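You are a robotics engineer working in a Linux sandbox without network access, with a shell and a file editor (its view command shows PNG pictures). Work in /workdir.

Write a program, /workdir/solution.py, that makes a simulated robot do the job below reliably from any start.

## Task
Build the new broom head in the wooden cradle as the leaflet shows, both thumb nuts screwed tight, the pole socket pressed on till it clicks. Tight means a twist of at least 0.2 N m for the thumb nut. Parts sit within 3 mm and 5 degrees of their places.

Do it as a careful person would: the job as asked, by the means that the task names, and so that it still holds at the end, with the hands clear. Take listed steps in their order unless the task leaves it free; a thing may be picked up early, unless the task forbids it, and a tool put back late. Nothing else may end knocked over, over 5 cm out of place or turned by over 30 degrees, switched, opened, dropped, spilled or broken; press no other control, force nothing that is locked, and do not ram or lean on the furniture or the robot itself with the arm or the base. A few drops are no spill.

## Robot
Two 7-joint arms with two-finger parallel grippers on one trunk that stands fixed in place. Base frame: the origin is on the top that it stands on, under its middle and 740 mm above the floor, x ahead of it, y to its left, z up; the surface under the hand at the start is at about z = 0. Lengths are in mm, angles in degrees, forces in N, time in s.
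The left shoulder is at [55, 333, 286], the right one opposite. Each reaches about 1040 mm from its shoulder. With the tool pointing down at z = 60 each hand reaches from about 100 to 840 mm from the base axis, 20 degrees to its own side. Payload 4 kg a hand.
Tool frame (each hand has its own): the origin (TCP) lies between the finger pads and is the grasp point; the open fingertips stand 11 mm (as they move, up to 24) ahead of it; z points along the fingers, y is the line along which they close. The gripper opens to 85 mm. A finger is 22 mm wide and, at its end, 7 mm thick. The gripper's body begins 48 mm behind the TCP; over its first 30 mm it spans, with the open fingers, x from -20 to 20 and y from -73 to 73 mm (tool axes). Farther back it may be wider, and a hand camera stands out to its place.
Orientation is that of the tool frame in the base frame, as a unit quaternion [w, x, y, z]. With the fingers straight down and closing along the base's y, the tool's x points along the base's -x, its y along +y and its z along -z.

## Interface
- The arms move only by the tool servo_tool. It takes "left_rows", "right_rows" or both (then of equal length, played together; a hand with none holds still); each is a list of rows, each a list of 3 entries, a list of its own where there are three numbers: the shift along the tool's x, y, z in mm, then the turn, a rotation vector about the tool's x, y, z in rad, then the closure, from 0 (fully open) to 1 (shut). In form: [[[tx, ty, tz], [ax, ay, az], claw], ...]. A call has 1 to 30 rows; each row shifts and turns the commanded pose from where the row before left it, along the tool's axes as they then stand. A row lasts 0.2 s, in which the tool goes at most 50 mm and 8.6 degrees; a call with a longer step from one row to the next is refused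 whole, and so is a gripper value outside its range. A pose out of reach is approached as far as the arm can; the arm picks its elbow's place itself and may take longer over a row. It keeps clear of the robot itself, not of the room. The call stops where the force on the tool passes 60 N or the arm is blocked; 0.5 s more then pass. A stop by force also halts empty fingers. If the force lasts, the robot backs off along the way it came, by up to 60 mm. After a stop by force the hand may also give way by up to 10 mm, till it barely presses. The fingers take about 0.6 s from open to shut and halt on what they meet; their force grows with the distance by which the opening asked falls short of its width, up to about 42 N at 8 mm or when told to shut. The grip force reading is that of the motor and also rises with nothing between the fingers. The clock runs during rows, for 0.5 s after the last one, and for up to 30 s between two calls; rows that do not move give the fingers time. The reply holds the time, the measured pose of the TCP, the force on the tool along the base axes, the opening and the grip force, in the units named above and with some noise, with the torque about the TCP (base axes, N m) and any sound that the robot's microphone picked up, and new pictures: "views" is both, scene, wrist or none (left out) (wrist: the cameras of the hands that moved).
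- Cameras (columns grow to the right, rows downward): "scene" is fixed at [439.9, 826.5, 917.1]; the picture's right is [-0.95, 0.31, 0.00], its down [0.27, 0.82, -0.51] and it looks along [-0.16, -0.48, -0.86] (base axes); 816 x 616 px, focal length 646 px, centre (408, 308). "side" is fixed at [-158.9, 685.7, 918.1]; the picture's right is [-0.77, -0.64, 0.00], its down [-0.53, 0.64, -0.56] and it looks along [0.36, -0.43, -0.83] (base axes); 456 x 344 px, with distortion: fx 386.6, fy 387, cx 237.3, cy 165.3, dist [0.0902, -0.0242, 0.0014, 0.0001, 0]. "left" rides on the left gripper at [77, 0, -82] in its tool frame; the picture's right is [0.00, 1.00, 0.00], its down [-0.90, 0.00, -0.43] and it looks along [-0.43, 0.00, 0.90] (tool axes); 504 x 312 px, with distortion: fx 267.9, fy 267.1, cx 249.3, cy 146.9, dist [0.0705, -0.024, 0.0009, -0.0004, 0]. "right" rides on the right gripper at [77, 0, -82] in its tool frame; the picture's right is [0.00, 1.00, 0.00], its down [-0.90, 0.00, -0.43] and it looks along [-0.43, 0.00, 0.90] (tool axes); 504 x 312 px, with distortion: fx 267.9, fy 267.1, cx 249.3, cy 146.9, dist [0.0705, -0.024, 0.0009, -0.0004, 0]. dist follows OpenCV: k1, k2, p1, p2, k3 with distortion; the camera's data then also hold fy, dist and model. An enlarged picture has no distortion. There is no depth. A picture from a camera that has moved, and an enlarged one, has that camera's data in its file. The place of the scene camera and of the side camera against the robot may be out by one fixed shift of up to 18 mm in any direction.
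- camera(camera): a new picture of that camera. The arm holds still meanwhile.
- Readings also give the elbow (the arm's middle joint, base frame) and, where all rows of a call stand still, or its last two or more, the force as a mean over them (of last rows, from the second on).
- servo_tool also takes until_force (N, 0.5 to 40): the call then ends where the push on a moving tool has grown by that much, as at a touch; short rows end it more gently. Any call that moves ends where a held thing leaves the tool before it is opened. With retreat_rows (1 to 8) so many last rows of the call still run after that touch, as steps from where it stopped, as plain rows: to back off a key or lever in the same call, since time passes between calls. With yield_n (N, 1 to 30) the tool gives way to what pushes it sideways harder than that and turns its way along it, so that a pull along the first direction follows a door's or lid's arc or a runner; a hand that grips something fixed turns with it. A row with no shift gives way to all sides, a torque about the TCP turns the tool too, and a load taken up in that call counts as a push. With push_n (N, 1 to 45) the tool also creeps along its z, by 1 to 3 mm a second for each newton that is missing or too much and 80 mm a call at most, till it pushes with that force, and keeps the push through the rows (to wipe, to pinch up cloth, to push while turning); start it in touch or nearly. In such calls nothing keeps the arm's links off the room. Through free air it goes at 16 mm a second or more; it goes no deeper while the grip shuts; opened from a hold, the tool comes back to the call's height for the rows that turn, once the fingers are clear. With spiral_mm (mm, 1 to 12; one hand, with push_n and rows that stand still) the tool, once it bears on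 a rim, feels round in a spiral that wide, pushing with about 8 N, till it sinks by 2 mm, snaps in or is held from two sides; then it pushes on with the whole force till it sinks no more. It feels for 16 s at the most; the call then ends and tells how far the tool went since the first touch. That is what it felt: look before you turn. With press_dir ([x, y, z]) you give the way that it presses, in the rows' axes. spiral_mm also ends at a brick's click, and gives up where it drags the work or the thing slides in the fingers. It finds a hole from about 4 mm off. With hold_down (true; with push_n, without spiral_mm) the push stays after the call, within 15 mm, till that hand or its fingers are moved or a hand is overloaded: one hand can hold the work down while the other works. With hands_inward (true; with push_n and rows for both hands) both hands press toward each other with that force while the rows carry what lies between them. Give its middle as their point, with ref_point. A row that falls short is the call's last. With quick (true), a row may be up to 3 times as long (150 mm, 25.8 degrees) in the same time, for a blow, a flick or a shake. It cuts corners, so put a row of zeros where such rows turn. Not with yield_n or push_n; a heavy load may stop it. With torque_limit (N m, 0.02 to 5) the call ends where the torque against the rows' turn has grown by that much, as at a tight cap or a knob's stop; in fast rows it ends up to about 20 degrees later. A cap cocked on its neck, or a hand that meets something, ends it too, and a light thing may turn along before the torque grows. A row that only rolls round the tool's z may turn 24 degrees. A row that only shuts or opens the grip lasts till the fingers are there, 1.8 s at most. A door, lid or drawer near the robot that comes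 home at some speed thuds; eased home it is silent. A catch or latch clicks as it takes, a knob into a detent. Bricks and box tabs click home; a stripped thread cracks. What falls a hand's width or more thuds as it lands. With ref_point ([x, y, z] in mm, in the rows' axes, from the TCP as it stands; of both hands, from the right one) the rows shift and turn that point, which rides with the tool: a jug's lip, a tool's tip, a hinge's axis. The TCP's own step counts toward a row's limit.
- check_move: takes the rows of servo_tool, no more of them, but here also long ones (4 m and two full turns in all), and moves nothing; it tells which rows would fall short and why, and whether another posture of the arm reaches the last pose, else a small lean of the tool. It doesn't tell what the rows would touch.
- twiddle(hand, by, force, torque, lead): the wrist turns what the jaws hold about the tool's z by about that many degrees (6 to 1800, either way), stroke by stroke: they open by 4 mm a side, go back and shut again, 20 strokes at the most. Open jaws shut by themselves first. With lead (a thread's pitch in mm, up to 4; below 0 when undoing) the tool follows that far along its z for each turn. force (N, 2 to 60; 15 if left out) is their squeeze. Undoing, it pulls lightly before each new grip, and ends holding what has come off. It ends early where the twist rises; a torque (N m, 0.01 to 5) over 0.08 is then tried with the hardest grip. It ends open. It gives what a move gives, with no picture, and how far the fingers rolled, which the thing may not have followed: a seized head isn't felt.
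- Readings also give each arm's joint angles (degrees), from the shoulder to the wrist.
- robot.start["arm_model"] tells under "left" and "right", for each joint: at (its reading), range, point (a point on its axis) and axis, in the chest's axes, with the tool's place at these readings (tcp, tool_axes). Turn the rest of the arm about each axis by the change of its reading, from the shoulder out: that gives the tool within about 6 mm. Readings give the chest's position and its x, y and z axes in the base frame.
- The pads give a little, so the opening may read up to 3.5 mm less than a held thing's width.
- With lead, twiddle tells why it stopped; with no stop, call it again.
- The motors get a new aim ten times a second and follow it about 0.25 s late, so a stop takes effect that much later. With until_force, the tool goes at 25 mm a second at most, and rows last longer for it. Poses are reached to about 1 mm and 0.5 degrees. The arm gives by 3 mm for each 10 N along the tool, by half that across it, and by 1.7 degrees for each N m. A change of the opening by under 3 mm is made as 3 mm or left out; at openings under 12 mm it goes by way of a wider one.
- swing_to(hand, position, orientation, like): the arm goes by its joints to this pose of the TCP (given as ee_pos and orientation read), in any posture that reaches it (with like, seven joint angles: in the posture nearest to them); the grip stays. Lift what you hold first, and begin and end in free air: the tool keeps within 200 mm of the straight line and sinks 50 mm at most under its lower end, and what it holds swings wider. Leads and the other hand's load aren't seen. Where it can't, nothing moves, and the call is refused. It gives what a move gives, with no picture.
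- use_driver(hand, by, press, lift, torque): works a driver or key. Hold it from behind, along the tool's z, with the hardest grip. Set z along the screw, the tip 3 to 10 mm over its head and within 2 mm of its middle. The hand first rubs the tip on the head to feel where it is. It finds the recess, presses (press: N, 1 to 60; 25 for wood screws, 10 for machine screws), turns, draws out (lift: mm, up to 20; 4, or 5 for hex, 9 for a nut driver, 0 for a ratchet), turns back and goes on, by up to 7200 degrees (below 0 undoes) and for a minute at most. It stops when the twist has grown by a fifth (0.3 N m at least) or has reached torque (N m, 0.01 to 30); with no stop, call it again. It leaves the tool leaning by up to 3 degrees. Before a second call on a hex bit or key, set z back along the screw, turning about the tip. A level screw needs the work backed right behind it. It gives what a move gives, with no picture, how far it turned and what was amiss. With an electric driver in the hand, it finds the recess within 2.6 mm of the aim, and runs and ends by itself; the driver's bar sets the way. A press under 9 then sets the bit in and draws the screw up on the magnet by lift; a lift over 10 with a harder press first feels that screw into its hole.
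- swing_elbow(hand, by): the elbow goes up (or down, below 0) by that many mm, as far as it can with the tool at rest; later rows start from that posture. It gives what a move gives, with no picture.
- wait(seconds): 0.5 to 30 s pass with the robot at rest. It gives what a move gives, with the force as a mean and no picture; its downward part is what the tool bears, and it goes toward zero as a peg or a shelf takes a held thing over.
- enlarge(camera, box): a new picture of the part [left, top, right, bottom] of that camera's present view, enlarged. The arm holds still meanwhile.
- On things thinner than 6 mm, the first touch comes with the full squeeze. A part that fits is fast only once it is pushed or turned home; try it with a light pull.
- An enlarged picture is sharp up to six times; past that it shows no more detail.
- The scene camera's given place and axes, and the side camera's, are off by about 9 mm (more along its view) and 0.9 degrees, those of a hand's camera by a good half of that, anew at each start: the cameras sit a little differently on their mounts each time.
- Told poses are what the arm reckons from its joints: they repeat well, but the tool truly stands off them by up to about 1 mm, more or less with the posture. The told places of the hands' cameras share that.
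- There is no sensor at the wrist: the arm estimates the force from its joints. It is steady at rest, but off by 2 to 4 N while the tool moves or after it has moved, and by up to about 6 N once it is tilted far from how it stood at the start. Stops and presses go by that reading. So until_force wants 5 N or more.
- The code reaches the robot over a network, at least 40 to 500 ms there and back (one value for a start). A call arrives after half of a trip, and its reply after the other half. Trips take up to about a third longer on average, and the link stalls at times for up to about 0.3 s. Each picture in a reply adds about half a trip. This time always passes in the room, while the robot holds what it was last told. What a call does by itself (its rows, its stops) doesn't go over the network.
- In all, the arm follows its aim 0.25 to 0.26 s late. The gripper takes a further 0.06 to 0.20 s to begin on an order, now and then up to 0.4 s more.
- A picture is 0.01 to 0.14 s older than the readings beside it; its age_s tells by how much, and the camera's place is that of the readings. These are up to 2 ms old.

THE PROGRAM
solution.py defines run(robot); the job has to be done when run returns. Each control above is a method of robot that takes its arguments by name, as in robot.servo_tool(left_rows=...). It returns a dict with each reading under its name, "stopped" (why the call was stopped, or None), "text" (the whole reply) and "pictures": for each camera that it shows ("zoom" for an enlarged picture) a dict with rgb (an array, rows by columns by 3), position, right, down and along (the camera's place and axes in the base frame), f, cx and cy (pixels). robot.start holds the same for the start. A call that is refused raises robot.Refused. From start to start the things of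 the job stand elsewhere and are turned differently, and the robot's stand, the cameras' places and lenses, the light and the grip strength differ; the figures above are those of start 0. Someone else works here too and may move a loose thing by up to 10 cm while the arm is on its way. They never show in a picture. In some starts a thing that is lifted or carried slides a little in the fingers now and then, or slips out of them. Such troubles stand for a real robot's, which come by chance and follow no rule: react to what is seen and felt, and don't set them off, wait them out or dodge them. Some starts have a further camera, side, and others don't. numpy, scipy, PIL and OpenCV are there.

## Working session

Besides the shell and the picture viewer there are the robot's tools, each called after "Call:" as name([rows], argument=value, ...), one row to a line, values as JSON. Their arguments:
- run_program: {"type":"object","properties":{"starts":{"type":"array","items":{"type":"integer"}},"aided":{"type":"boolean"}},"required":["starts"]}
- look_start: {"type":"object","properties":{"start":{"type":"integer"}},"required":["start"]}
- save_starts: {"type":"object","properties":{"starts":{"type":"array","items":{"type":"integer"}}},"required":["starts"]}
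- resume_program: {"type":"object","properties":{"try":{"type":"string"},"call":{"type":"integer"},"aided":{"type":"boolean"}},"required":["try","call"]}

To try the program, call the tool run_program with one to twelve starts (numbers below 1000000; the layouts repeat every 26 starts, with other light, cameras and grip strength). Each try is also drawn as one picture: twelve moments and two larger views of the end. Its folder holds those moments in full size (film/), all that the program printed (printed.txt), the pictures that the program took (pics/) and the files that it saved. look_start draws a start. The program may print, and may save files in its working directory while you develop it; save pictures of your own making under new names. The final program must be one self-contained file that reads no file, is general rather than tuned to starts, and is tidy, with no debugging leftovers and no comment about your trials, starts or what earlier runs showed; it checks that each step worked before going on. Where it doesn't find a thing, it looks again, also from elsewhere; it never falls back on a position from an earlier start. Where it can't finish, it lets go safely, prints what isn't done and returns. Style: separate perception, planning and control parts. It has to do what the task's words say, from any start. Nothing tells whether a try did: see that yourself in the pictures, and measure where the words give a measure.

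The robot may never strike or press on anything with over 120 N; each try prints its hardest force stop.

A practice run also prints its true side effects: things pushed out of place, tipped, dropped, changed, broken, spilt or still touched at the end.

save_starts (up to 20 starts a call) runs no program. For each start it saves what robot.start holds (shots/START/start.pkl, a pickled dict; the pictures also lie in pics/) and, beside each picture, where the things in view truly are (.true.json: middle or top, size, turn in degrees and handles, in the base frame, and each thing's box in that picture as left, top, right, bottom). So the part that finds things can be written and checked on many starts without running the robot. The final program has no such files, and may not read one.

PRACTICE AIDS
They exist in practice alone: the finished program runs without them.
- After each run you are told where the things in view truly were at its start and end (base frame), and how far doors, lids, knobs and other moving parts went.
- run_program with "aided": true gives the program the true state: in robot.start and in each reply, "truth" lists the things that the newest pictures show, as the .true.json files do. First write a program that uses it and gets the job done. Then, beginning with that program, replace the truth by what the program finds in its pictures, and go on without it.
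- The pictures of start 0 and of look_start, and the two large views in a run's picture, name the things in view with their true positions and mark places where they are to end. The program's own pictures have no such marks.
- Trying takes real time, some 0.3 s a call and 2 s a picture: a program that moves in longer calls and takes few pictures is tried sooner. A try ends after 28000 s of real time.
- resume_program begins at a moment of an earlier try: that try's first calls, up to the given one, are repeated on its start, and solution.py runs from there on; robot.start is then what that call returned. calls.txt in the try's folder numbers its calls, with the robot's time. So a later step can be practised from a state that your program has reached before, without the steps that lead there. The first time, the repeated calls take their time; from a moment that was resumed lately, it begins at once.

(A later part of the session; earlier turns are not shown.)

```bash
cd /workdir && cat src/60_job.py
```

```text
# ======================================================================================
# The job
# ======================================================================================

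NUT_TORQUE = 0.4
ATTEMPTS = 12


class Builder:
    """Puts the broom head together, part by part."""

    def __init__(self, robot):
        self.world = World(robot.start)
        self.rig = Rig(robot, self.world)
        self.scout = Scout(self.rig, self.world)
        self.hand = HANDS[0]
        self.thing = None  # the part being worked on
        self.held = None  # its pose in the tool frame
        self.to_do = [(kind, place) for kind, (_, places) in SEATS.items() for place in places]

    @property
    def arm(self):
        return self.rig.arms[self.hand]

    def base_of(self, kind):
        return self.world.all(SEATS[kind][0])[0]

    def seat(self, kind, place):
        return self.base_of(kind).pose @ shift(*place)

    def hand_costs(self):
        return {hand: 0.0 if hand == self.hand else 0.7 for hand in HANDS}

    # ---- Taking and setting down

    def face(self, hand, tool, joints):
        """Brings an open hand to where it looks at the part from behind a tool pose."""
        self.rig.park(other_hand(hand))
        self.rig.arms[hand].grip(85)
        self.rig.travel(hand, [(tool @ shift(z=-LOOK_BACK), joints)])

    def approach(self, reach):
        """Comes up to the part, looking from afar and from near; False where it has to be planned anew."""
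        thing, known, self.hand = self.thing, self.thing.pose, reach.hand
        self.face(reach.hand, known @ reach.grasp.pose, reach.joints)
        for back in (55, LOOK_BACK, None):
            seen = self.scout.inspect(self.hand, thing)
            if seen and max(difference(known, thing.pose)) > 12:
                return False
            if seen and back != 55:
                return True
            if not seen and back != LOOK_BACK:
                raise Trouble(f"the {thing.kind} is not where it was")
            self.arm.move(thing.pose @ reach.grasp.pose @ shift(z=-back))

    def close_on(self, thing, reach):
        """Grips the part in front of a hand, which becomes the working one."""
        arm, grasp = self.rig.arms[reach.hand], reach.grasp
        tool = thing.pose @ grasp.pose
        arm.closure = closure_for(opening_for(grasp.width))
        arm.move(tool @ shift(z=-45), rest=2)
        arm.move(tool @ shift(z=-30), speed=40)
        if arm.home_in(tool, speed=25, until_force=10)["stopped"]:
            raise Trouble(f"the fingers met something on their way to the {thing.kind}")
        arm.grip(0)
        if abs(arm.width - grasp.width) > 3.5 or arm.width < 1.5:
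            raise Trouble(f"the fingers did not close on the {thing.kind}")
        self.hand, arm.held_width = reach.hand, arm.width
        self.held = motion(step_of(inverse(arm.measured) @ tool) * (1, 0, 1, 0, 1, 0)) @ inverse(grasp.pose)

    def pick(self, reach):
        """Takes and lifts the part in front of the hand."""
        self.close_on(self.thing, reach)
        self.thing.origins.append(self.thing.pose)
        self.lift(lift_way(self.thing, self.world))

    def lift(self, way):
        """Raises the held part by the shifts of a way, gently at first."""
        arm, start = self.arm, self.arm.aim
        for step in way:
            gentle = start[:3, 3] + step - arm.aim[:3, 3]
            arm.move(shift(*gentle * min(1, 35 / np.linalg.norm(gentle))) @ arm.aim, speed=50)
            if np.linalg.norm(gentle) > 35:
                arm.move(shift(*step) @ start)
        self.thing.pose = arm.aim @ self.held

    def lift_clear(self):
        self.thing.pose = self.arm.aim @ self.held
        self.lift(lift_way(self.thing, self.world)[-1:] * UPWARD)

    def carry(self, goals):
        """Swings the held part to the first goal (tool pose, joint angles) there is a way to; returns its index."""
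        thing, balls = self.thing, self.thing.shape.balls()
        self.world.things.remove(thing)
        self.rig.loads[self.hand] = np.c_[carry(self.held, balls[:, :3]), balls[:, 3]]
        try:
            return self.rig.travel(self.hand, goals)
        finally:
            thing.pose = self.arm.measured @ self.held
            self.world.things.append(thing)
            self.rig.loads[self.hand] = np.zeros((0, 4))

    def carry_over(self, goals):
        """Takes the held part over the easiest of the goal poses, and returns that one."""
        arm, kind, options = self.arm, self.thing.kind, []
        surroundings = self.rig.surroundings(self.hand, [self.thing])
        for goal in goals:
            tool = goal @ inverse(self.held)
            costs, joints = landing_postures(self.rig.planner, self.hand, kind, tool, arm.width, surroundings, slack=2)
            if len(costs):
                costs = costs + np.abs(joints - arm.joints).max(1) / 120
                options.append((costs.min(), goal, hover(kind, tool), joints[costs.argmin()]))
        options.sort(key=lambda option: option[0])
        return options[self.carry([option[2:] for option in options])][1]

    def hand_over(self, handling, grasp):
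        """Passes the held part to the other hand, and returns that one's grasp."""
        giver, taker, thing = self.arm, self.rig.arms[other_hand(self.hand)], self.thing
        ways = handling.meetings(giver.hand, grasp._replace(pose=inverse(self.held)))
        self.carry([(tool, joints) for cost, tool, joints in ways if np.isfinite(cost)])
        if not self.measure_hold():
            raise Trouble(f"the {thing.kind} was not seen in the fingers")
        options = handling.second_grasps(taker.hand, grasp._replace(pose=inverse(self.held)))
        reach = handling.takeover(taker.hand, options, thing.pose, giver.joints, giver.width)
        if not reach.hand:
            raise NoWay(f"the other hand cannot get at the {thing.kind}")
        self.face(taker.hand, thing.pose @ reach.grasp.pose, reach.joints)
        try:
            self.close_on(thing, reach)
        finally:
            idle = self.rig.arms[other_hand(self.hand)]
            idle.release()
            self.rig.park(idle.hand)
        return reach.grasp

    def lower(self, goal, feel):
        """Lowers the held part till it bears, and returns its height over the goal."""
        arm, depth, tool = self.arm, SEAT_DEPTH[self.thing.kind], goal @ inverse(self.held)
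        arm.move(raised(tool, depth + 22))
        arm.move(raised(tool, depth + 5), speed=25, until_force=8)
        height = arm.feel_down(tool) if feel else arm.touch_down(tool)
        self.thing.pose = arm.measured @ self.held
        return height

    def measure_hold(self, base=None):
        """Learns from the other hand's camera how the part now sits in the fingers; False where that sees nothing."""
        self.thing.pose = self.arm.measured @ self.held
        seen = self.scout.watch(self.hand, self.thing, base)
        self.held = inverse(self.arm.measured) @ self.thing.pose
        return seen

    def insert(self, goal):
        """Brings the held part into its seat. Where it stops off its level, the other hand looks why."""
        thing, base = self.thing, self.base_of(self.thing.kind)
        on_base, press_fit = inverse(base.pose) @ goal, thing.kind == "socket"
        for _ in range(3):
            if thing.kind != "frame":
                self.scout.line_up(self.hand, base)
            goal = base.pose @ on_base
            height = self.lower(goal, feel=True)
            if height < 2.5 and (press_fit or height > -2.5):
                return
            seen = self.measure_hold(base)
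            self.rig.park(other_hand(self.hand))
            if thing.sits_in(goal) if seen else press_fit:
                return
            self.lift_clear()
        raise Trouble(f"the {thing.kind} did not go into its place")

    def set_down(self, goal):
        """Sets the held part down away from the broom head."""
        self.lower(goal, feel=goal[2, 3] > 3 and goal[2, 2] > 0.9)
        self.thing.pose[2, 3] = goal[2, 3]

    def let_go(self):
        """Frees the working hand: what it holds goes back to where it was taken from, or else straight down."""
        if self.arm.held_width:
            try:
                self.rig.park(other_hand(self.hand))
                self.lift_clear()
                self.set_down(self.carry_over(self.thing.origins))
            except Dropped:
                pass
            except Trouble:
                self.arm.touch_down(raised(self.arm.measured, -self.thing.corners[:, 2].min()))
        if self.arm.closure:
            self.arm.release(70)

    def choose(self, kind, place):
        """The handling and the plan for the loose part that is easiest to take to a place."""
        for thing in self.world.loose(kind):
            if kind == "socket" and not thing.examined:
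                self.thing = thing
                if not self.scout.tell_ends(nearest_hand(thing), thing):
                    raise Trouble(f"the {kind} is not where it was")
                thing.examined = True
        handlings = [Handling(self.rig.planner, thing, self.seat(kind, place)) for thing in self.world.loose(kind)]
        plans = [(handling, handling.plan(self.hand_costs())) for handling in handlings]
        if not any(plan.reach.hand for _, plan in plans):
            self.thing = next(iter(self.world.loose(kind)), None)
            raise NoWay(f"no {kind} was found that a hand can take")
        return min(plans, key=lambda pair: pair[1].reach.cost)

    def bring(self, kind, place):
        """One go at taking a loose part to its place, or to somewhere from which that is easier."""
        handling, (reach, route, goals) = self.choose(kind, place)
        self.thing = handling.thing
        if not self.approach(reach):
            return
        self.pick(reach)
        if route == "table":
            self.set_down(self.carry_over(goals))
            self.arm.release()
            if self.thing.fallen:
                self.find_again(kind, self.thing.middle, anyhow=True)
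            return
        if route == "other hand":
            grasp = self.hand_over(handling, reach.grasp)
            if not (grasp.seating or self.hand_over(handling, grasp).seating):
                raise Trouble(f"no hand got a fit grip on the {kind}")
        self.insert(self.carry_over(goals))
        self.arm.release()
        if not self.scout.examine(self.hand, self.thing):
            raise Trouble(f"the {kind} is not where it was let go")
        self.note_seat(self.thing)
        if not self.thing.seated:
            raise Trouble(f"the {kind} does not sit in its place")

    def note_seat(self, thing):
        """Marks a part as seated if it was seen in one of its places."""
        for seat in [self.seat(thing.kind, place) for place in SEATS[thing.kind][1]]:
            if thing.sits_in(seat):
                thing.seated = True
                if thing.kind not in ROUND:
                    thing.level(seat[2, 3])

    def find_again(self, kind, point, anyhow):
        """Looks for the part being worked on: as it stood at the start, or else however it may lie."""
        likely = [self.seat(kind, place) for place in SEATS[kind][1] if not self.occupant(kind, place)]
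        if anyhow and self.thing in self.world.loose(kind):
            self.world.things.remove(self.thing)
            likely += [self.thing.pose, *self.thing.origins]
        else:
            self.scout.search(self.hand, point)
        if self.scout.missing(kind):
            thing = self.scout.find_fallen(self.hand, kind, point, likely)
            if thing:
                self.note_seat(thing)

    # ---- Screwing and pressing

    def get_over(self, height, width):
        """Brings a hand straight over the seated part, and returns its pose at this height on the part."""
        self.hand, tool, joints = plan_upright(self.rig.planner, self.thing, height, width, self.hand_costs())
        self.face(self.hand, tool, joints)
        if self.thing.kind == "nut" and not self.scout.inspect(self.hand, self.thing):
            raise Trouble("the nut is not on its stud")
        tool[:2, 3] = self.thing.pose[:2, 3]
        self.arm.closure = closure_for(width)
        self.arm.move(raised(tool, 35), rest=2)
        self.arm.move(raised(tool, 22), speed=40)
        return tool

    def tighten(self):
        """Screws the nut down till the twist rises to the torque."""
        tool = self.get_over(27, 42)
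        if self.arm.home_in(tool, speed=25, until_force=10)["stopped"]:
            raise Trouble("the fingers met something on their way to the nut")
        for _ in range(5):
            reason = self.arm.screw(1800, NUT_TORQUE, 1)["stopped"]
            if reason:
                break
        if "torque asked" not in (reason or ""):
            raise Trouble("the nut did not get tight")

    def press(self):
        """Presses the socket down with the shut fingers, harder and harder till it clicks."""
        tool = self.get_over(60 + fingertip(0), 0)
        arm = self.arm
        arm.touch_down(tool)
        if not any("heard: snap" in arm.move(arm.aim, rest=10, push_n=force)["text"] for force in (25, 45)):
            arm.move(raised(arm.aim, -3), speed=5, rest=3)
        arm.move(raised(arm.measured, 40))

    def fasten(self, place):
        """Screws or presses the seated part home, and looks whether it got there."""
        thing = self.thing
        (self.tighten if thing.kind == "nut" else self.press)()
        self.arm.release()
        home = raised(self.seat(thing.kind, place), -HOME_TRAVEL[thing.kind])
        if not self.scout.examine(self.hand, thing) or thing.off_level(home) > SEATED:
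            raise Trouble(f"the {thing.kind} was not seen to be home")

    # ---- Putting things right

    def reseat(self, frame, seat, riders):
        """Lifts the head a little and sets it into the cradle."""
        handling = Handling(self.rig.planner, frame, seat, riders)
        goal = min(handling.seats, key=lambda variant: difference(variant, frame.pose)[1])
        reach = handling.pick_for(frame, [goal], self.hand_costs())
        if not reach.hand:
            raise NoWay("no hand can get at the head")
        self.hand = reach.hand
        self.face(reach.hand, frame.pose @ reach.grasp.pose, reach.joints)
        try:
            self.close_on(frame, reach)
            self.arm.move(raised(self.arm.aim, 12), speed=25)
            self.arm.move(raised(goal @ inverse(self.held), 16), speed=25)
            self.arm.feel_down(goal @ inverse(self.held))
        finally:
            self.arm.release()
        return goal

    def check_head(self):
        """Looks whether what has been built lies level in the cradle, and sets it back where it has ridden up."""
        parts = [thing for thing in self.world.things if thing.seated]
        if not parts:
            return
        frame, seat = self.base_of("strip"), self.seat("frame", SEATS["frame"][1][0])
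        top = next((part for part in parts if part.kind == "cover"), frame)
        places = [inverse(frame.pose) @ part.pose for part in parts]

        def put_head(pose):
            for part, place in zip(parts, places):
                part.pose = pose @ place

        for _ in range(3):
            known = frame.pose
            if not self.scout.examine(self.hand, top):
                raise Trouble("the head is no longer in the cradle")
            put_head(top.pose @ inverse(places[parts.index(top)]))
            try:
                if frame.sits_in(seat):
                    return
                known = self.reseat(frame, seat, [part for part in parts if part.kind not in ROUND])
            finally:
                put_head(known)
        raise Trouble("the head does not lie level in the cradle")

    def recover(self, kind, trouble, anyhow):
        """After a trouble: frees the hands, checks the head and finds the part again."""
        thing = self.thing
        point = trouble.point if isinstance(trouble, Dropped) else (thing or self.base_of(kind)).middle
        self.let_go()
        self.check_head()
        if thing and thing.seated:
            thing.seated = False
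            if self.scout.examine(self.hand, thing):
                self.note_seat(thing)
        if not (thing and thing.seated):
            self.find_again(kind, point, anyhow or bool(thing and (thing.origins or thing.fallen)))

    # ---- The whole job

    def occupant(self, kind, place):
        """The part that is seated at a place, if any."""
        spot = self.seat(kind, place)[:2, 3]
        return next((thing for thing in self.world.all(kind)
                     if thing.seated and np.linalg.norm(thing.pose[:2, 3] - spot) < 10), None)

    def install(self, kind, place):
        """Fills one place, going on from what is then seen where a step does not work out."""
        self.thing, trouble, troubles = None, None, 0
        for _ in range(ATTEMPTS):
            try:
                if trouble:
                    self.recover(kind, trouble, anyhow=troubles % 2 == 0)
                trouble = None
                if not self.occupant(kind, place):
                    self.bring(kind, place)
                if self.occupant(kind, place):
                    self.thing = self.occupant(kind, place)
                    if kind in HOME_TRAVEL:
                        self.fasten(place)
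                    return
            except Trouble as error:
                trouble, troubles = error, troubles + 1
        raise trouble or Trouble(f"the {kind} could not be brought to its place")

    def build(self):
        self.scout.survey()
        while self.to_do:
            self.install(*self.to_do[0])
            self.to_do.pop(0)
        self.check_head()

    def stand_back(self):
        """Lets go of anything that is held and takes both hands away, as far as that can be done safely."""
        for step in (self.let_go, lambda: self.rig.park(self.hand), lambda: self.rig.park(other_hand(self.hand))):
            try:
                step()
            except Trouble as trouble:
                print(f"While standing back: {trouble}.")


def run(robot):
    builder = Builder(robot)
    try:
        builder.build()
        print("The broom head is built.")
    except Exception as trouble:
        left = ", ".join(kind for kind, _ in builder.to_do) or "the last check of the head"
        print(f"Stopped because {trouble}. Not done: {left}.")
    builder.stand_back()
```

```bash
cd /workdir && cat src/50_scout.py src/25_fallen.py
```

```text
# ======================================================================================
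# Looking round
# ======================================================================================

COUNTS = {"leaflet": 1, "carton": 1, "cradle": 1, "frame": 1, "cover": 1, "strip": 1, "block": 4, "socket": 1,
          "nut": 2}
# Stations (eye, target) for looking over the table; y counts toward the hand's own side.
FIRST_STATIONS = [((340, 130, 520), (450, 100, 0)), ((340, 230, 520), (370, 490, 0)), ((400, 230, 500), (200, 260, 0))]
FURTHER_STATIONS = [((300, 20, 480), (200, 60, 0)), ((300, 330, 480), (520, 330, 0)), ((380, 280, 480), (230, 560, 0))]
LEAST_SUPPORT = 0.45
FALLEN_SUPPORT = 0.52


class Scout:
    """Takes the hand cameras round the table and keeps the world up to date."""

    def __init__(self, rig, world):
        self.rig, self.world = rig, world
        self.cameras = {hand: Camera() for hand in HANDS}

    def _view(self, hand, picture):
        arm, other = self.rig.arms[hand], self.rig.arms[other_hand(hand)]
        robot = np.r_[MAST_BALLS, self.rig.planner.body(hand, arm.joints)[:15],
                      self.rig.planner.body(other.hand, other.joints, other.width)] * (1, 1, 1, 0.9)
        if arm.measured[2, 3] > 240:
            self.cameras[hand].learn_cast(picture["rgb"])
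        return View(picture, self.cameras[hand], arm.measured, arm.width, robot)

    def view(self, hand):
        return self._view(hand, self.rig.arms[hand].picture())

    def zoom(self, hand, whole, points, margin):
        """An enlarged view of points that show in the whole view just taken."""
        box = whole.box_round(points, margin)
        if box[2] - box[0] > 0.8 * whole.size[0]:
            return whole
        return View(self.rig.arms[hand].picture(box), whole.camera, whole.tool, self.rig.arms[hand].width, whole.robot)

    def view_from(self, hand, poses, least_gap=12):
        """The view from the easiest of the tool poses in a list, or no view where none can be reached."""
        self.rig.park(other_hand(hand))
        try:
            self.rig.travel(hand, self.rig.ranked(hand, poses, least_gap))
        except NoWay:
            return []
        return [self.view(hand)]

    # ---- The whole table

    def overlook(self, stations, views):
        """Adds views from the stations to the given ones, and widens the known table by what they show."""
        for hand, side in zip(HANDS, (1, -1)):
            for station in stations:
                eye, target = np.multiply(station, (1, side, 1))
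                views += self.view_from(hand, [camera_pose(eye, target, heading)
                                               for heading in (0, 25, -25, 155, 180, 205)])
            back, left, right = table_extent(views)
            self.world.back = max(self.world.back, back - 25)
            self.world.left, self.world.right = max(self.world.left, left - 80), min(self.world.right, right + 80)
        return views

    def take_stock(self, views, bounds=None):
        """Adds the missing things that the views show, and returns the kinds that are still missing."""
        world = self.world
        for kind, count in COUNTS.items():
            known = [thing for thing in world.things if thing.kind in COUNTS]
            if len(world.all(kind)) < count:
                found = identify(kind, views, bounds or world.bounds(), known, count - len(world.all(kind)))
                world.things += found
                if found and kind + " holder" in SHAPES and not world.all(kind + " holder"):
                    world.things.append(holder_of(kind + " holder", found, views))
        return [kind for kind, count in COUNTS.items() if len(world.all(kind)) < count]

    def calibrate(self, hand, overviews):
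        """Turns the hand over the empty cradle to learn how its camera sits, and returns the new views."""
        cradle, views = self.world.all("cradle")[0], []
        for heading, along, height in [(-135, 0, 250), (-45, 0, 160), (45, 0, 250), (135, 0, 160),
                                       (90, 70, 200), (-90, -70, 200)]:
            for extra in (0, 60, 140):
                pose = cradle.pose @ shift(along, 0, height + extra) @ turn("z", heading) @ DOWN
                found = self.view_from(hand, [pose @ turn("x", lean) for lean in (0, -12, 12)])
                views += found
                if found:
                    break
        earlier = [view for view in overviews if view.camera is self.cameras[hand]]
        if calibrate(views + earlier, cradle, self.world.besides(cradle)) < 0.5:
            raise Trouble(f"the {hand} camera could not be calibrated on the cradle")
        return views

    def survey(self):
        """Finds all the things on the table and calibrates both cameras."""
        views = [self._view(hand, self.rig.robot.start["pictures"][hand]) for hand in HANDS]
        if self.take_stock(self.overlook(FIRST_STATIONS, views)):
            self.world.things = []
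            self.take_stock(self.overlook(FURTHER_STATIONS, views))
        if not (self.world.all("cradle") and self.world.all("leaflet")):
            raise Trouble("the cradle and the leaflet were not both found")
        self.world.floor = 0.0
        for hand in HANDS[::-1]:
            views += self.calibrate(hand, views)
        self.world.things = self.world.all("cradle")
        self.take_stock(views)

    # ---- Single things

    def _adopt(self, thing, seen):
        thing.score = seen.score
        if seen.score > LEAST_SUPPORT:
            thing.pose = seen.pose
        return seen.score > LEAST_SUPPORT

    def inspect(self, hand, thing):
        """Refines the place of a thing in front of the hand; False where it is not seen there."""
        close = self.zoom(hand, self.view(hand), thing.corners, 12)
        spread = [6, 6, 0, 0, 0, 0 if thing.kind in ROUND and abs(thing.pose[2, 2]) > 0.9 else 5]
        return self._adopt(thing, refine(thing, [close], spread, self.world.besides(thing)))

    def line_up(self, hand, base):
        """Refines the place of the part under the hand."""
        self._adopt(base, refine(base, [self.view(hand)], [3, 3, 0, 0, 0, 1], self.world.besides(base)))

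    def look_round(self, hand, point, distance, lean, count, thing=None):
        """Yields up to count views of a point from well apart, the easiest first; the thing must show in them."""
        self.rig.park(other_hand(hand))
        other = self.rig.arms[other_hand(hand)]
        robot = np.r_[MAST_BALLS, self.rig.planner.body(other.hand, other.joints, other.width)]
        eyes = {heading: point + distance * (turn("z", heading) @ turn("y", lean))[:3, 2]
                for heading in range(0, 360, 20)}
        if thing:
            shares = {heading: in_sight(thing, eye, self.world.besides(thing), robot) for heading, eye in eyes.items()}
            eyes = {heading: eye for heading, eye in eyes.items() if shares[heading] > 0.5 * max(shares.values())}
        for _ in range(count):
            poses = [camera_pose(eye, point, heading + roll) for heading, eye in eyes.items()
                     for roll in (0, 45, -45, 90, -90, 180)]
            for view in self.view_from(hand, poses, least_gap=22):
                side = unit((view.eye - point)[:2])
                eyes = {heading: eye for heading, eye in eyes.items() if unit((eye - point)[:2]) @ side < 0.3}
                yield view

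    def side_views(self, hand, thing, distance, margin):
        """Enlarged views of a thing from two sides."""
        return [self.zoom(hand, whole, thing.corners, margin)
                for whole in self.look_round(hand, thing.middle, distance, 50, 2, thing)]

    def examine(self, hand, thing):
        """Measures the whole pose of a thing from two sides; False where it is not seen there."""
        views, pivot = self.side_views(hand, thing, 280, 16), thing.pose @ shift(*thing.shape.middle)
        spread = [4, 4, 14, 5, 5, 0] if thing.kind in ROUND else [4, 4, 14, 7, 3, 2]
        return self._adopt(thing, refine(thing, views, spread, self.world.besides(thing), pivot))

    def tell_ends(self, hand, thing):
        """Finds out which way round a lying socket is."""
        views, others = self.side_views(hand, thing, 280, 12), self.world.besides(thing)
        turned = Thing(thing.kind, shift(*thing.middle) @ turn("z", 180) @ shift(*-thing.middle) @ thing.pose)
        return self._adopt(thing, max((refine(guess, views, [6, 6, 1, 0, 0, 6], others) for guess in (thing, turned)),
                                      key=lambda guess: guess.score))

    def watch(self, hand, thing, base=None):
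        """Lets the other hand measure where a held thing is: against the part under it, where one is given."""
        views = self.side_views(other_hand(hand), thing, 360, 30)
        pads = self.rig.arms[hand].measured @ shift(z=12)
        seen = refine(thing, views, [10, 2, 12, 1, 8, 1], self.world.besides(thing), pads)
        seen_base = base and refine(base, views, [3, 3, 1, 0, 0, 1], self.world.besides(base, thing))
        if base and seen_base.score > LEAST_SUPPORT:
            seen.pose = base.pose @ inverse(seen_base.pose) @ seen.pose
        return self._adopt(thing, seen)

    # ---- Things that are not where they were

    def missing(self, kind):
        return len(self.world.all(kind)) < COUNTS[kind]

    def search(self, hand, point):
        """Looks again round a point, and over the whole table if a loose thing is still missing then."""
        world = self.world
        views = list(self.look_round(hand, np.r_[point[:2], 0], 430, 20, 3))
        for kind in SEATS:
            doubted = [thing for thing in world.loose(kind)
                       if not thing.fallen and np.linalg.norm(thing.middle[:2] - point[:2]) < 200]
            world.things = world.besides(*doubted, *(world.all(kind + " holder") if doubted else []))
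        if set(self.take_stock(views, world.bounds(point, 260))) & set(SEATS):
            self.take_stock(self.overlook(FIRST_STATIONS + FURTHER_STATIONS, views))

    def make_sure(self, guess):
        """Looks closely at where a fallen part seems to be, and returns it as it lies, or None."""
        hand, known, views = nearest_hand(guess), self.world.things, []
        for whole in self.look_round(hand, guess.middle, 300, 45, 3, guess):
            views.append(self.zoom(hand, whole, guess.corners, 25))
        reach = np.linalg.norm(guess.shape.high - guess.shape.low) / 2 + 35
        thing = pin_down([guess, *find_anyhow(guess.kind, views, self.world.bounds(guess.middle, reach), known)],
                         views, known)
        thing.fallen = thing.examined = True
        return thing if thing.score > FALLEN_SUPPORT else None

    def _guesses(self, hand, kind, point, likely):
        """Yields guesses of a lost part: in the likely poses, round a point, and then all over the table."""
        world, tried = self.world, []
        views = list(self.look_round(hand, np.r_[point[:2], 30], 430, 35, 3))
        for reach, most in ((260, 2), (np.inf, 6)):
            if np.isinf(reach):
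                self.overlook(FIRST_STATIONS + FURTHER_STATIONS, views)
            yield from find_in_place(kind, views, world.things, likely)[:1]
            for guess in find_anyhow(kind, views, world.bounds(point, reach), world.things):
                if len(tried) < most and all(np.linalg.norm(guess.middle - spot) > 40 for spot in tried):
                    tried.append(guess.middle)
                    yield guess

    def find_fallen(self, hand, kind, point, likely):
        """Seeks a part that may lie anyhow, and adds it to the world; None where it is not found."""
        for guess in self._guesses(hand, kind, point, likely):
            thing = self.make_sure(guess)
            if thing:
                self.world.things.append(thing)
                return thing
        return None


# ---- Seeking a part that may lie anyhow

VOXEL = 4.0
# The colours of the two-coloured parts, each between two heights on the part; the more telling one first.
PAINTS = {"block": [("green", 54, 90), ("black", 0, 54)], "strip": [("paper", 0, 66), ("orange", 66, 90)]}
ALSO_PAINTED = {"green": ("block", "carton"), "orange": ("strip", "cradle", "strip holder", "block holder"),
                "blue": ("cover",), "grey": ("frame", "nut", "socket", "block"), "paper": ("leaflet", "carton"),
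                "black": ("block", "nut", "strip holder", "block holder")}


def paints(kind):
    return PAINTS.get(kind, [(LOOKS[kind][0], -np.inf, np.inf)])


class Space:
    """A grid over part of the table, telling where there is colour that the known things do not explain."""

    def __init__(self, views, bounds, known):
        self.views, self.known = views, known
        self.origin = np.array([bounds[0], bounds[2], -1.5 * VOXEL])
        axes = [np.arange(low, high, VOXEL) for low, high in zip(self.origin, (bounds[1], bounds[3], 190))]
        self.grid = np.stack(np.meshgrid(*axes, indexing="ij"), -1).astype(np.float32)
        self.gaps = {}
        for thing in known:
            local = carry(inverse(thing.pose), self.grid)
            near = np.maximum(thing.shape.low - local, local - thing.shape.high).max(-1) < 2 * VOXEL
            gap = self.gaps.setdefault(thing.kind, np.full(near.shape, np.inf, np.float32))
            gap[near] = np.minimum(gap[near], thing.shape.distance(local[near]))
        self.gap = np.minimum.reduce([self.grid[..., 2], *self.gaps.values()])
        bearing = [self.grid[..., 2]] + [gap for kind, gap in self.gaps.items() if kind != "leaflet"]
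        self.clearance = VOXEL * distance_transform_edt(np.minimum.reduce(bearing) > VOXEL / 2)

    def evidence(self, colour):
        """How surely each cell holds something unknown of this colour; below zero inside what is known."""
        points = self.grid.reshape(-1, self.grid.shape[2], 3)
        solid = np.minimum.reduce(list(self.gaps.values())).reshape(points.shape[:2]) < VOXEL / 2
        alike = np.any([(gap < 1.5 * VOXEL) & (kind in ALSO_PAINTED[colour]) for kind, gap in self.gaps.items()], 0)
        alike = alike.reshape(solid.shape)
        screens = [thing for thing in self.known if thing.kind in ("leaflet", "carton")]
        total, weight = 0.2, 0.7
        for view in self.views:
            pixels, depth = view.project(points), np.linalg.norm(points - view.eye, axis=-1)
            side = 1.3 * VOXEL * view.focal[0] / np.median(depth)
            cell = (np.clip(pixels, 0, view.size) // side).astype(int) @ (1, 1000)
            front, front_alike = np.full((2, cell.max() + 1), np.inf)
            np.minimum.at(front, cell[solid], depth[solid])
            np.minimum.at(front_alike, cell[alike], depth[alike])
            rows = [slice(first, first + 30000) for first in range(0, len(pixels), 30000)]
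            seen, free = (np.concatenate([view.sample(image, pixels[part]) for part in rows])
                          for image in (view.colour(colour), view.mask(screens)))
            share = free * (depth < front[cell] + 1.5 * VOXEL) * (1 - seen * (front_alike < front + VOXEL)[cell])
            total, weight = total + share * seen, weight + share
        evidence = ((total / weight) ** 2).reshape(self.gap.shape).astype(np.float32)
        return np.where(self.gap < -1.5, -0.3, evidence - 0.6 * gaussian_filter(evidence, (8, 8, 0)))

    def look_up(self, volume, points):
        index = np.clip(((points - self.origin) / VOXEL).round().astype(int), 0, np.subtract(volume.shape, 1))
        return volume[index[..., 0], index[..., 1], index[..., 2]]


class Seeker:
    """Rates and improves poses of a part by how well it covers its colours and rests on something."""

    def __init__(self, space, kind):
        self.space, self.shape = space, SHAPES[kind]
        self.random = np.random.default_rng(len(space.views))
        points = self.shape.points - 1.5 * unit(self.shape.first_normals + self.shape.second_normals)
        points = self.random.permutation(points)[:90]
        self.evidence = [space.evidence(colour) for colour, _, _ in paints(kind)]
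        self.members = [(low < points[:, 2]) & (points[:, 2] < high) for _, low, high in paints(kind)]
        self.volumes = self.evidence
        self.points = points - self.shape.middle

    def rate(self, spins, middles):
        placed = np.einsum("nij,kj->nki", spins, self.points) + middles[:, None]
        shares = [self.space.look_up(volume, placed[:, chosen]).mean(1)
                  for volume, chosen in zip(self.volumes, self.members)]
        return np.mean(shares, 0) - 0.02 * self.space.look_up(self.space.clearance, placed).min(1)

    def climb(self):
        """The poses that a random search ends at, from many starts; the best first."""
        random, radius = self.random, np.linalg.norm(self.points, axis=1).max()
        liking = np.maximum(gaussian_filter(self.evidence[0], 1), 0).ravel().astype(float) ** 6 + 1e-30
        spins = Rotation.random(20000, random_state=random).as_matrix()
        anchors = self.space.grid.reshape(-1, 3)[random.choice(len(liking), len(spins), p=liking / liking.sum())]
        middles = anchors - np.einsum("nij,nj->ni", spins, random.choice(self.points[self.members[0]], len(spins)))
        for blur, count, step in ((2.0, 600, 10), (1.2, 300, 5), (0.6, 200, 2.5)):
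            self.volumes = [gaussian_filter(volume, blur) for volume in self.evidence]
            scores = self.rate(spins, middles)
            kept = spread_out(middles, scores, radius, count // 4)[:count]
            spins, middles, scores = spins[kept], middles[kept], scores[kept]
            for _ in range(70):
                size = step * random.uniform(0.2, 1, (len(kept), 1))
                tried = Rotation.from_rotvec(size / radius * random.normal(size=middles.shape)).as_matrix() @ spins
                moved = middles + 0.6 * size * random.normal(size=middles.shape)
                rated = self.rate(tried, moved)
                better = rated > scores
                spins[better], middles[better], scores[better] = tried[better], moved[better], rated[better]
        return [pose_of(spins[i], middles[i]) @ shift(*-self.shape.middle) for i in np.argsort(-scores)]


def spread_out(places, scores, radius, most):
    """Indices by falling score, with no more than a number of them from any one spot."""
    kept, spots = [], {}
    for index in np.argsort(-scores):
        spot = tuple(places[index, :2] // (2 * radius))
        spots[spot] = spots.get(spot, 0) + 1
        if spots[spot] <= most:
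            kept.append(index)
    return kept


def alike(first, second):
    """Whether two poses of a part are much the same, as far as its symmetry lets one tell."""
    axes = np.abs((first.pose[:3, 0] * second.pose[:3, 0]).sum()), first.pose[:3, 2] @ second.pose[:3, 2]
    return (np.linalg.norm(first.middle - second.middle) < 7 and axes[1] > 0.975
            and (first.kind in ROUND or axes[0] > 0.975))


def loosely(kind, reach):
    """The spread for fitting a part whose points may be off by some mm in any way."""
    size = SHAPES[kind].high - SHAPES[kind].low
    return [reach] * 3 + [np.degrees(2 * reach / np.linalg.norm(size))] * 3


def colour_share(thing, views, known):
    """The share of the visible edge points of a thing that lie by its main colour, where it has that colour."""
    colour, low, high = next(paint for paint in paints(thing.kind) if paint[0] == LOOKS[thing.kind][0])
    hits = []
    for view in views:
        edges = Edges(view, thing, known, 0)
        heights = carry(inverse(thing.pose), edges.points)[:, 2]
        pixels = edges.pixels[(low < heights) & (heights < high)]
        if len(pixels):
            patch = np.ones((2 * int(1 + 1.5 * edges.scale) + 1,) * 2)
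            hits += list(view.sample(cv2.dilate(view.colour(colour), patch), pixels))
    return sum(hits) / (len(hits) + 5)


def appraise(guess, views, known, spread, pivot=None):
    """Fits a guess within a spread, and scores it by its edges, its colour and how it rests."""
    fit(guess, views, spread, known, pivot)
    guess.score = fit(guess, views, np.minimum(spread, loosely(guess.kind, 1.5)), known, pivot, inner=True)
    guess.score = guess.score * ramp(colour_share(guess, views, known), 0.1, 0.3) - 0.04 * misfit(guess, known)
    return guess


def find_in_place(kind, views, known, poses):
    """Guesses of a part in those of the given poses that the views bear out; the best first."""
    guesses = [appraise(Thing(kind, pose), views, known, loosely(kind, 4)) for pose in poses]
    return sorted((guess for guess in guesses if guess.score > 0.4), key=lambda guess: -guess.score)


def find_anyhow(kind, views, bounds, known):
    """Guesses of where and how a part lies within the bounds; the best first."""
    if not views:
        return []
    seeker, guesses = Seeker(Space(views, bounds, known), kind), []
    for pose in seeker.climb():
        guess = Thing(kind, pose)
        guess.score = seeker.rate(pose[None, :3, :3], guess.middle[None])[0]
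        near = [other for other in guesses if np.linalg.norm(other.middle - guess.middle) < 40]
        if guess.score > 0.02 and len(guesses) < 24 and len(near) < 8 and not any(alike(guess, each) for each in near):
            guesses.append(guess)
    for guess in guesses:
        guess.score = np.sqrt(guess.score) * fit(guess, views, loosely(kind, 4), known)
    return sorted(guesses, key=lambda guess: -guess.score)


def resting_like(thing):
    """The thing in each way that it could rest on the table, where it is and in line with it."""
    length = np.cross(UPWARD, thing.pose[:3, 2]) if thing.kind in ROUND else thing.pose[:3, 0]
    heading = np.degrees(np.arctan2(length[1], length[0]))
    return [Thing(thing.kind, rest_pose(thing.kind, *thing.middle[:2], heading + extra, roll))
            for roll in ROLLS[thing.kind] if roll or thing.kind not in IN_HOLDER
            for extra in ((0, 180) if roll % 180 else (0,))]


def pin_down(guesses, views, known):
    """The pose best borne out among some guesses of one part: as they are, mirrored, at rest or slid along."""
    kind, middle = guesses[0].kind, shift(*guesses[0].shape.middle)
    mirrored = [Thing(kind, guess.pose @ middle @ turn("x", 180) @ inverse(middle))
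                for guess in guesses[:4] if kind in ROUND]
    rivals = [appraise(guess, views, known, loosely(kind, 4)) for guess in guesses[:7] + mirrored]
    for rest in [rest for guess in guesses[:3] for rest in resting_like(guess)]:
        rivals.append(appraise(rest, views, known, [8, 8, 0.3, 0, 0, loosely(kind, 6)[5]]))
        rest.score += 0.03
    best = max(rivals, key=lambda guess: guess.score)
    for share in () if kind in ROUND else (-0.4, -0.27, -0.13, 0.13, 0.27, 0.4):
        slid = Thing(kind, best.pose @ shift(share * best.shape.high[0]))
        rivals.append(appraise(slid, views, known, [10, 1, 1, 0.5, 0.5, 0.5], slid.pose @ middle))
    return max(rivals, key=lambda guess: guess.score)


def misfit(thing, known):
    """How far a thing would reach into the table or a solid part, or hang in the air, beyond what a fit may be off."""
    points = carry(thing.pose, thing.shape.points)
    gaps = [(other.kind, other.shape.distance(carry(inverse(other.pose), points)).min())
            for other in known if other.kind != "leaflet"] + [("table", points[:, 2].min())]
    slotted = (thing.kind + " holder", SEATS[thing.kind][0], "cover" if thing.kind == "socket" else None)
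    sunk = -min(gap for kind, gap in gaps if kind not in slotted)
    return max(0.0, sunk - 1.5, min(gap for _, gap in gaps) - (8 if thing.kind in ROUND else 3))
```

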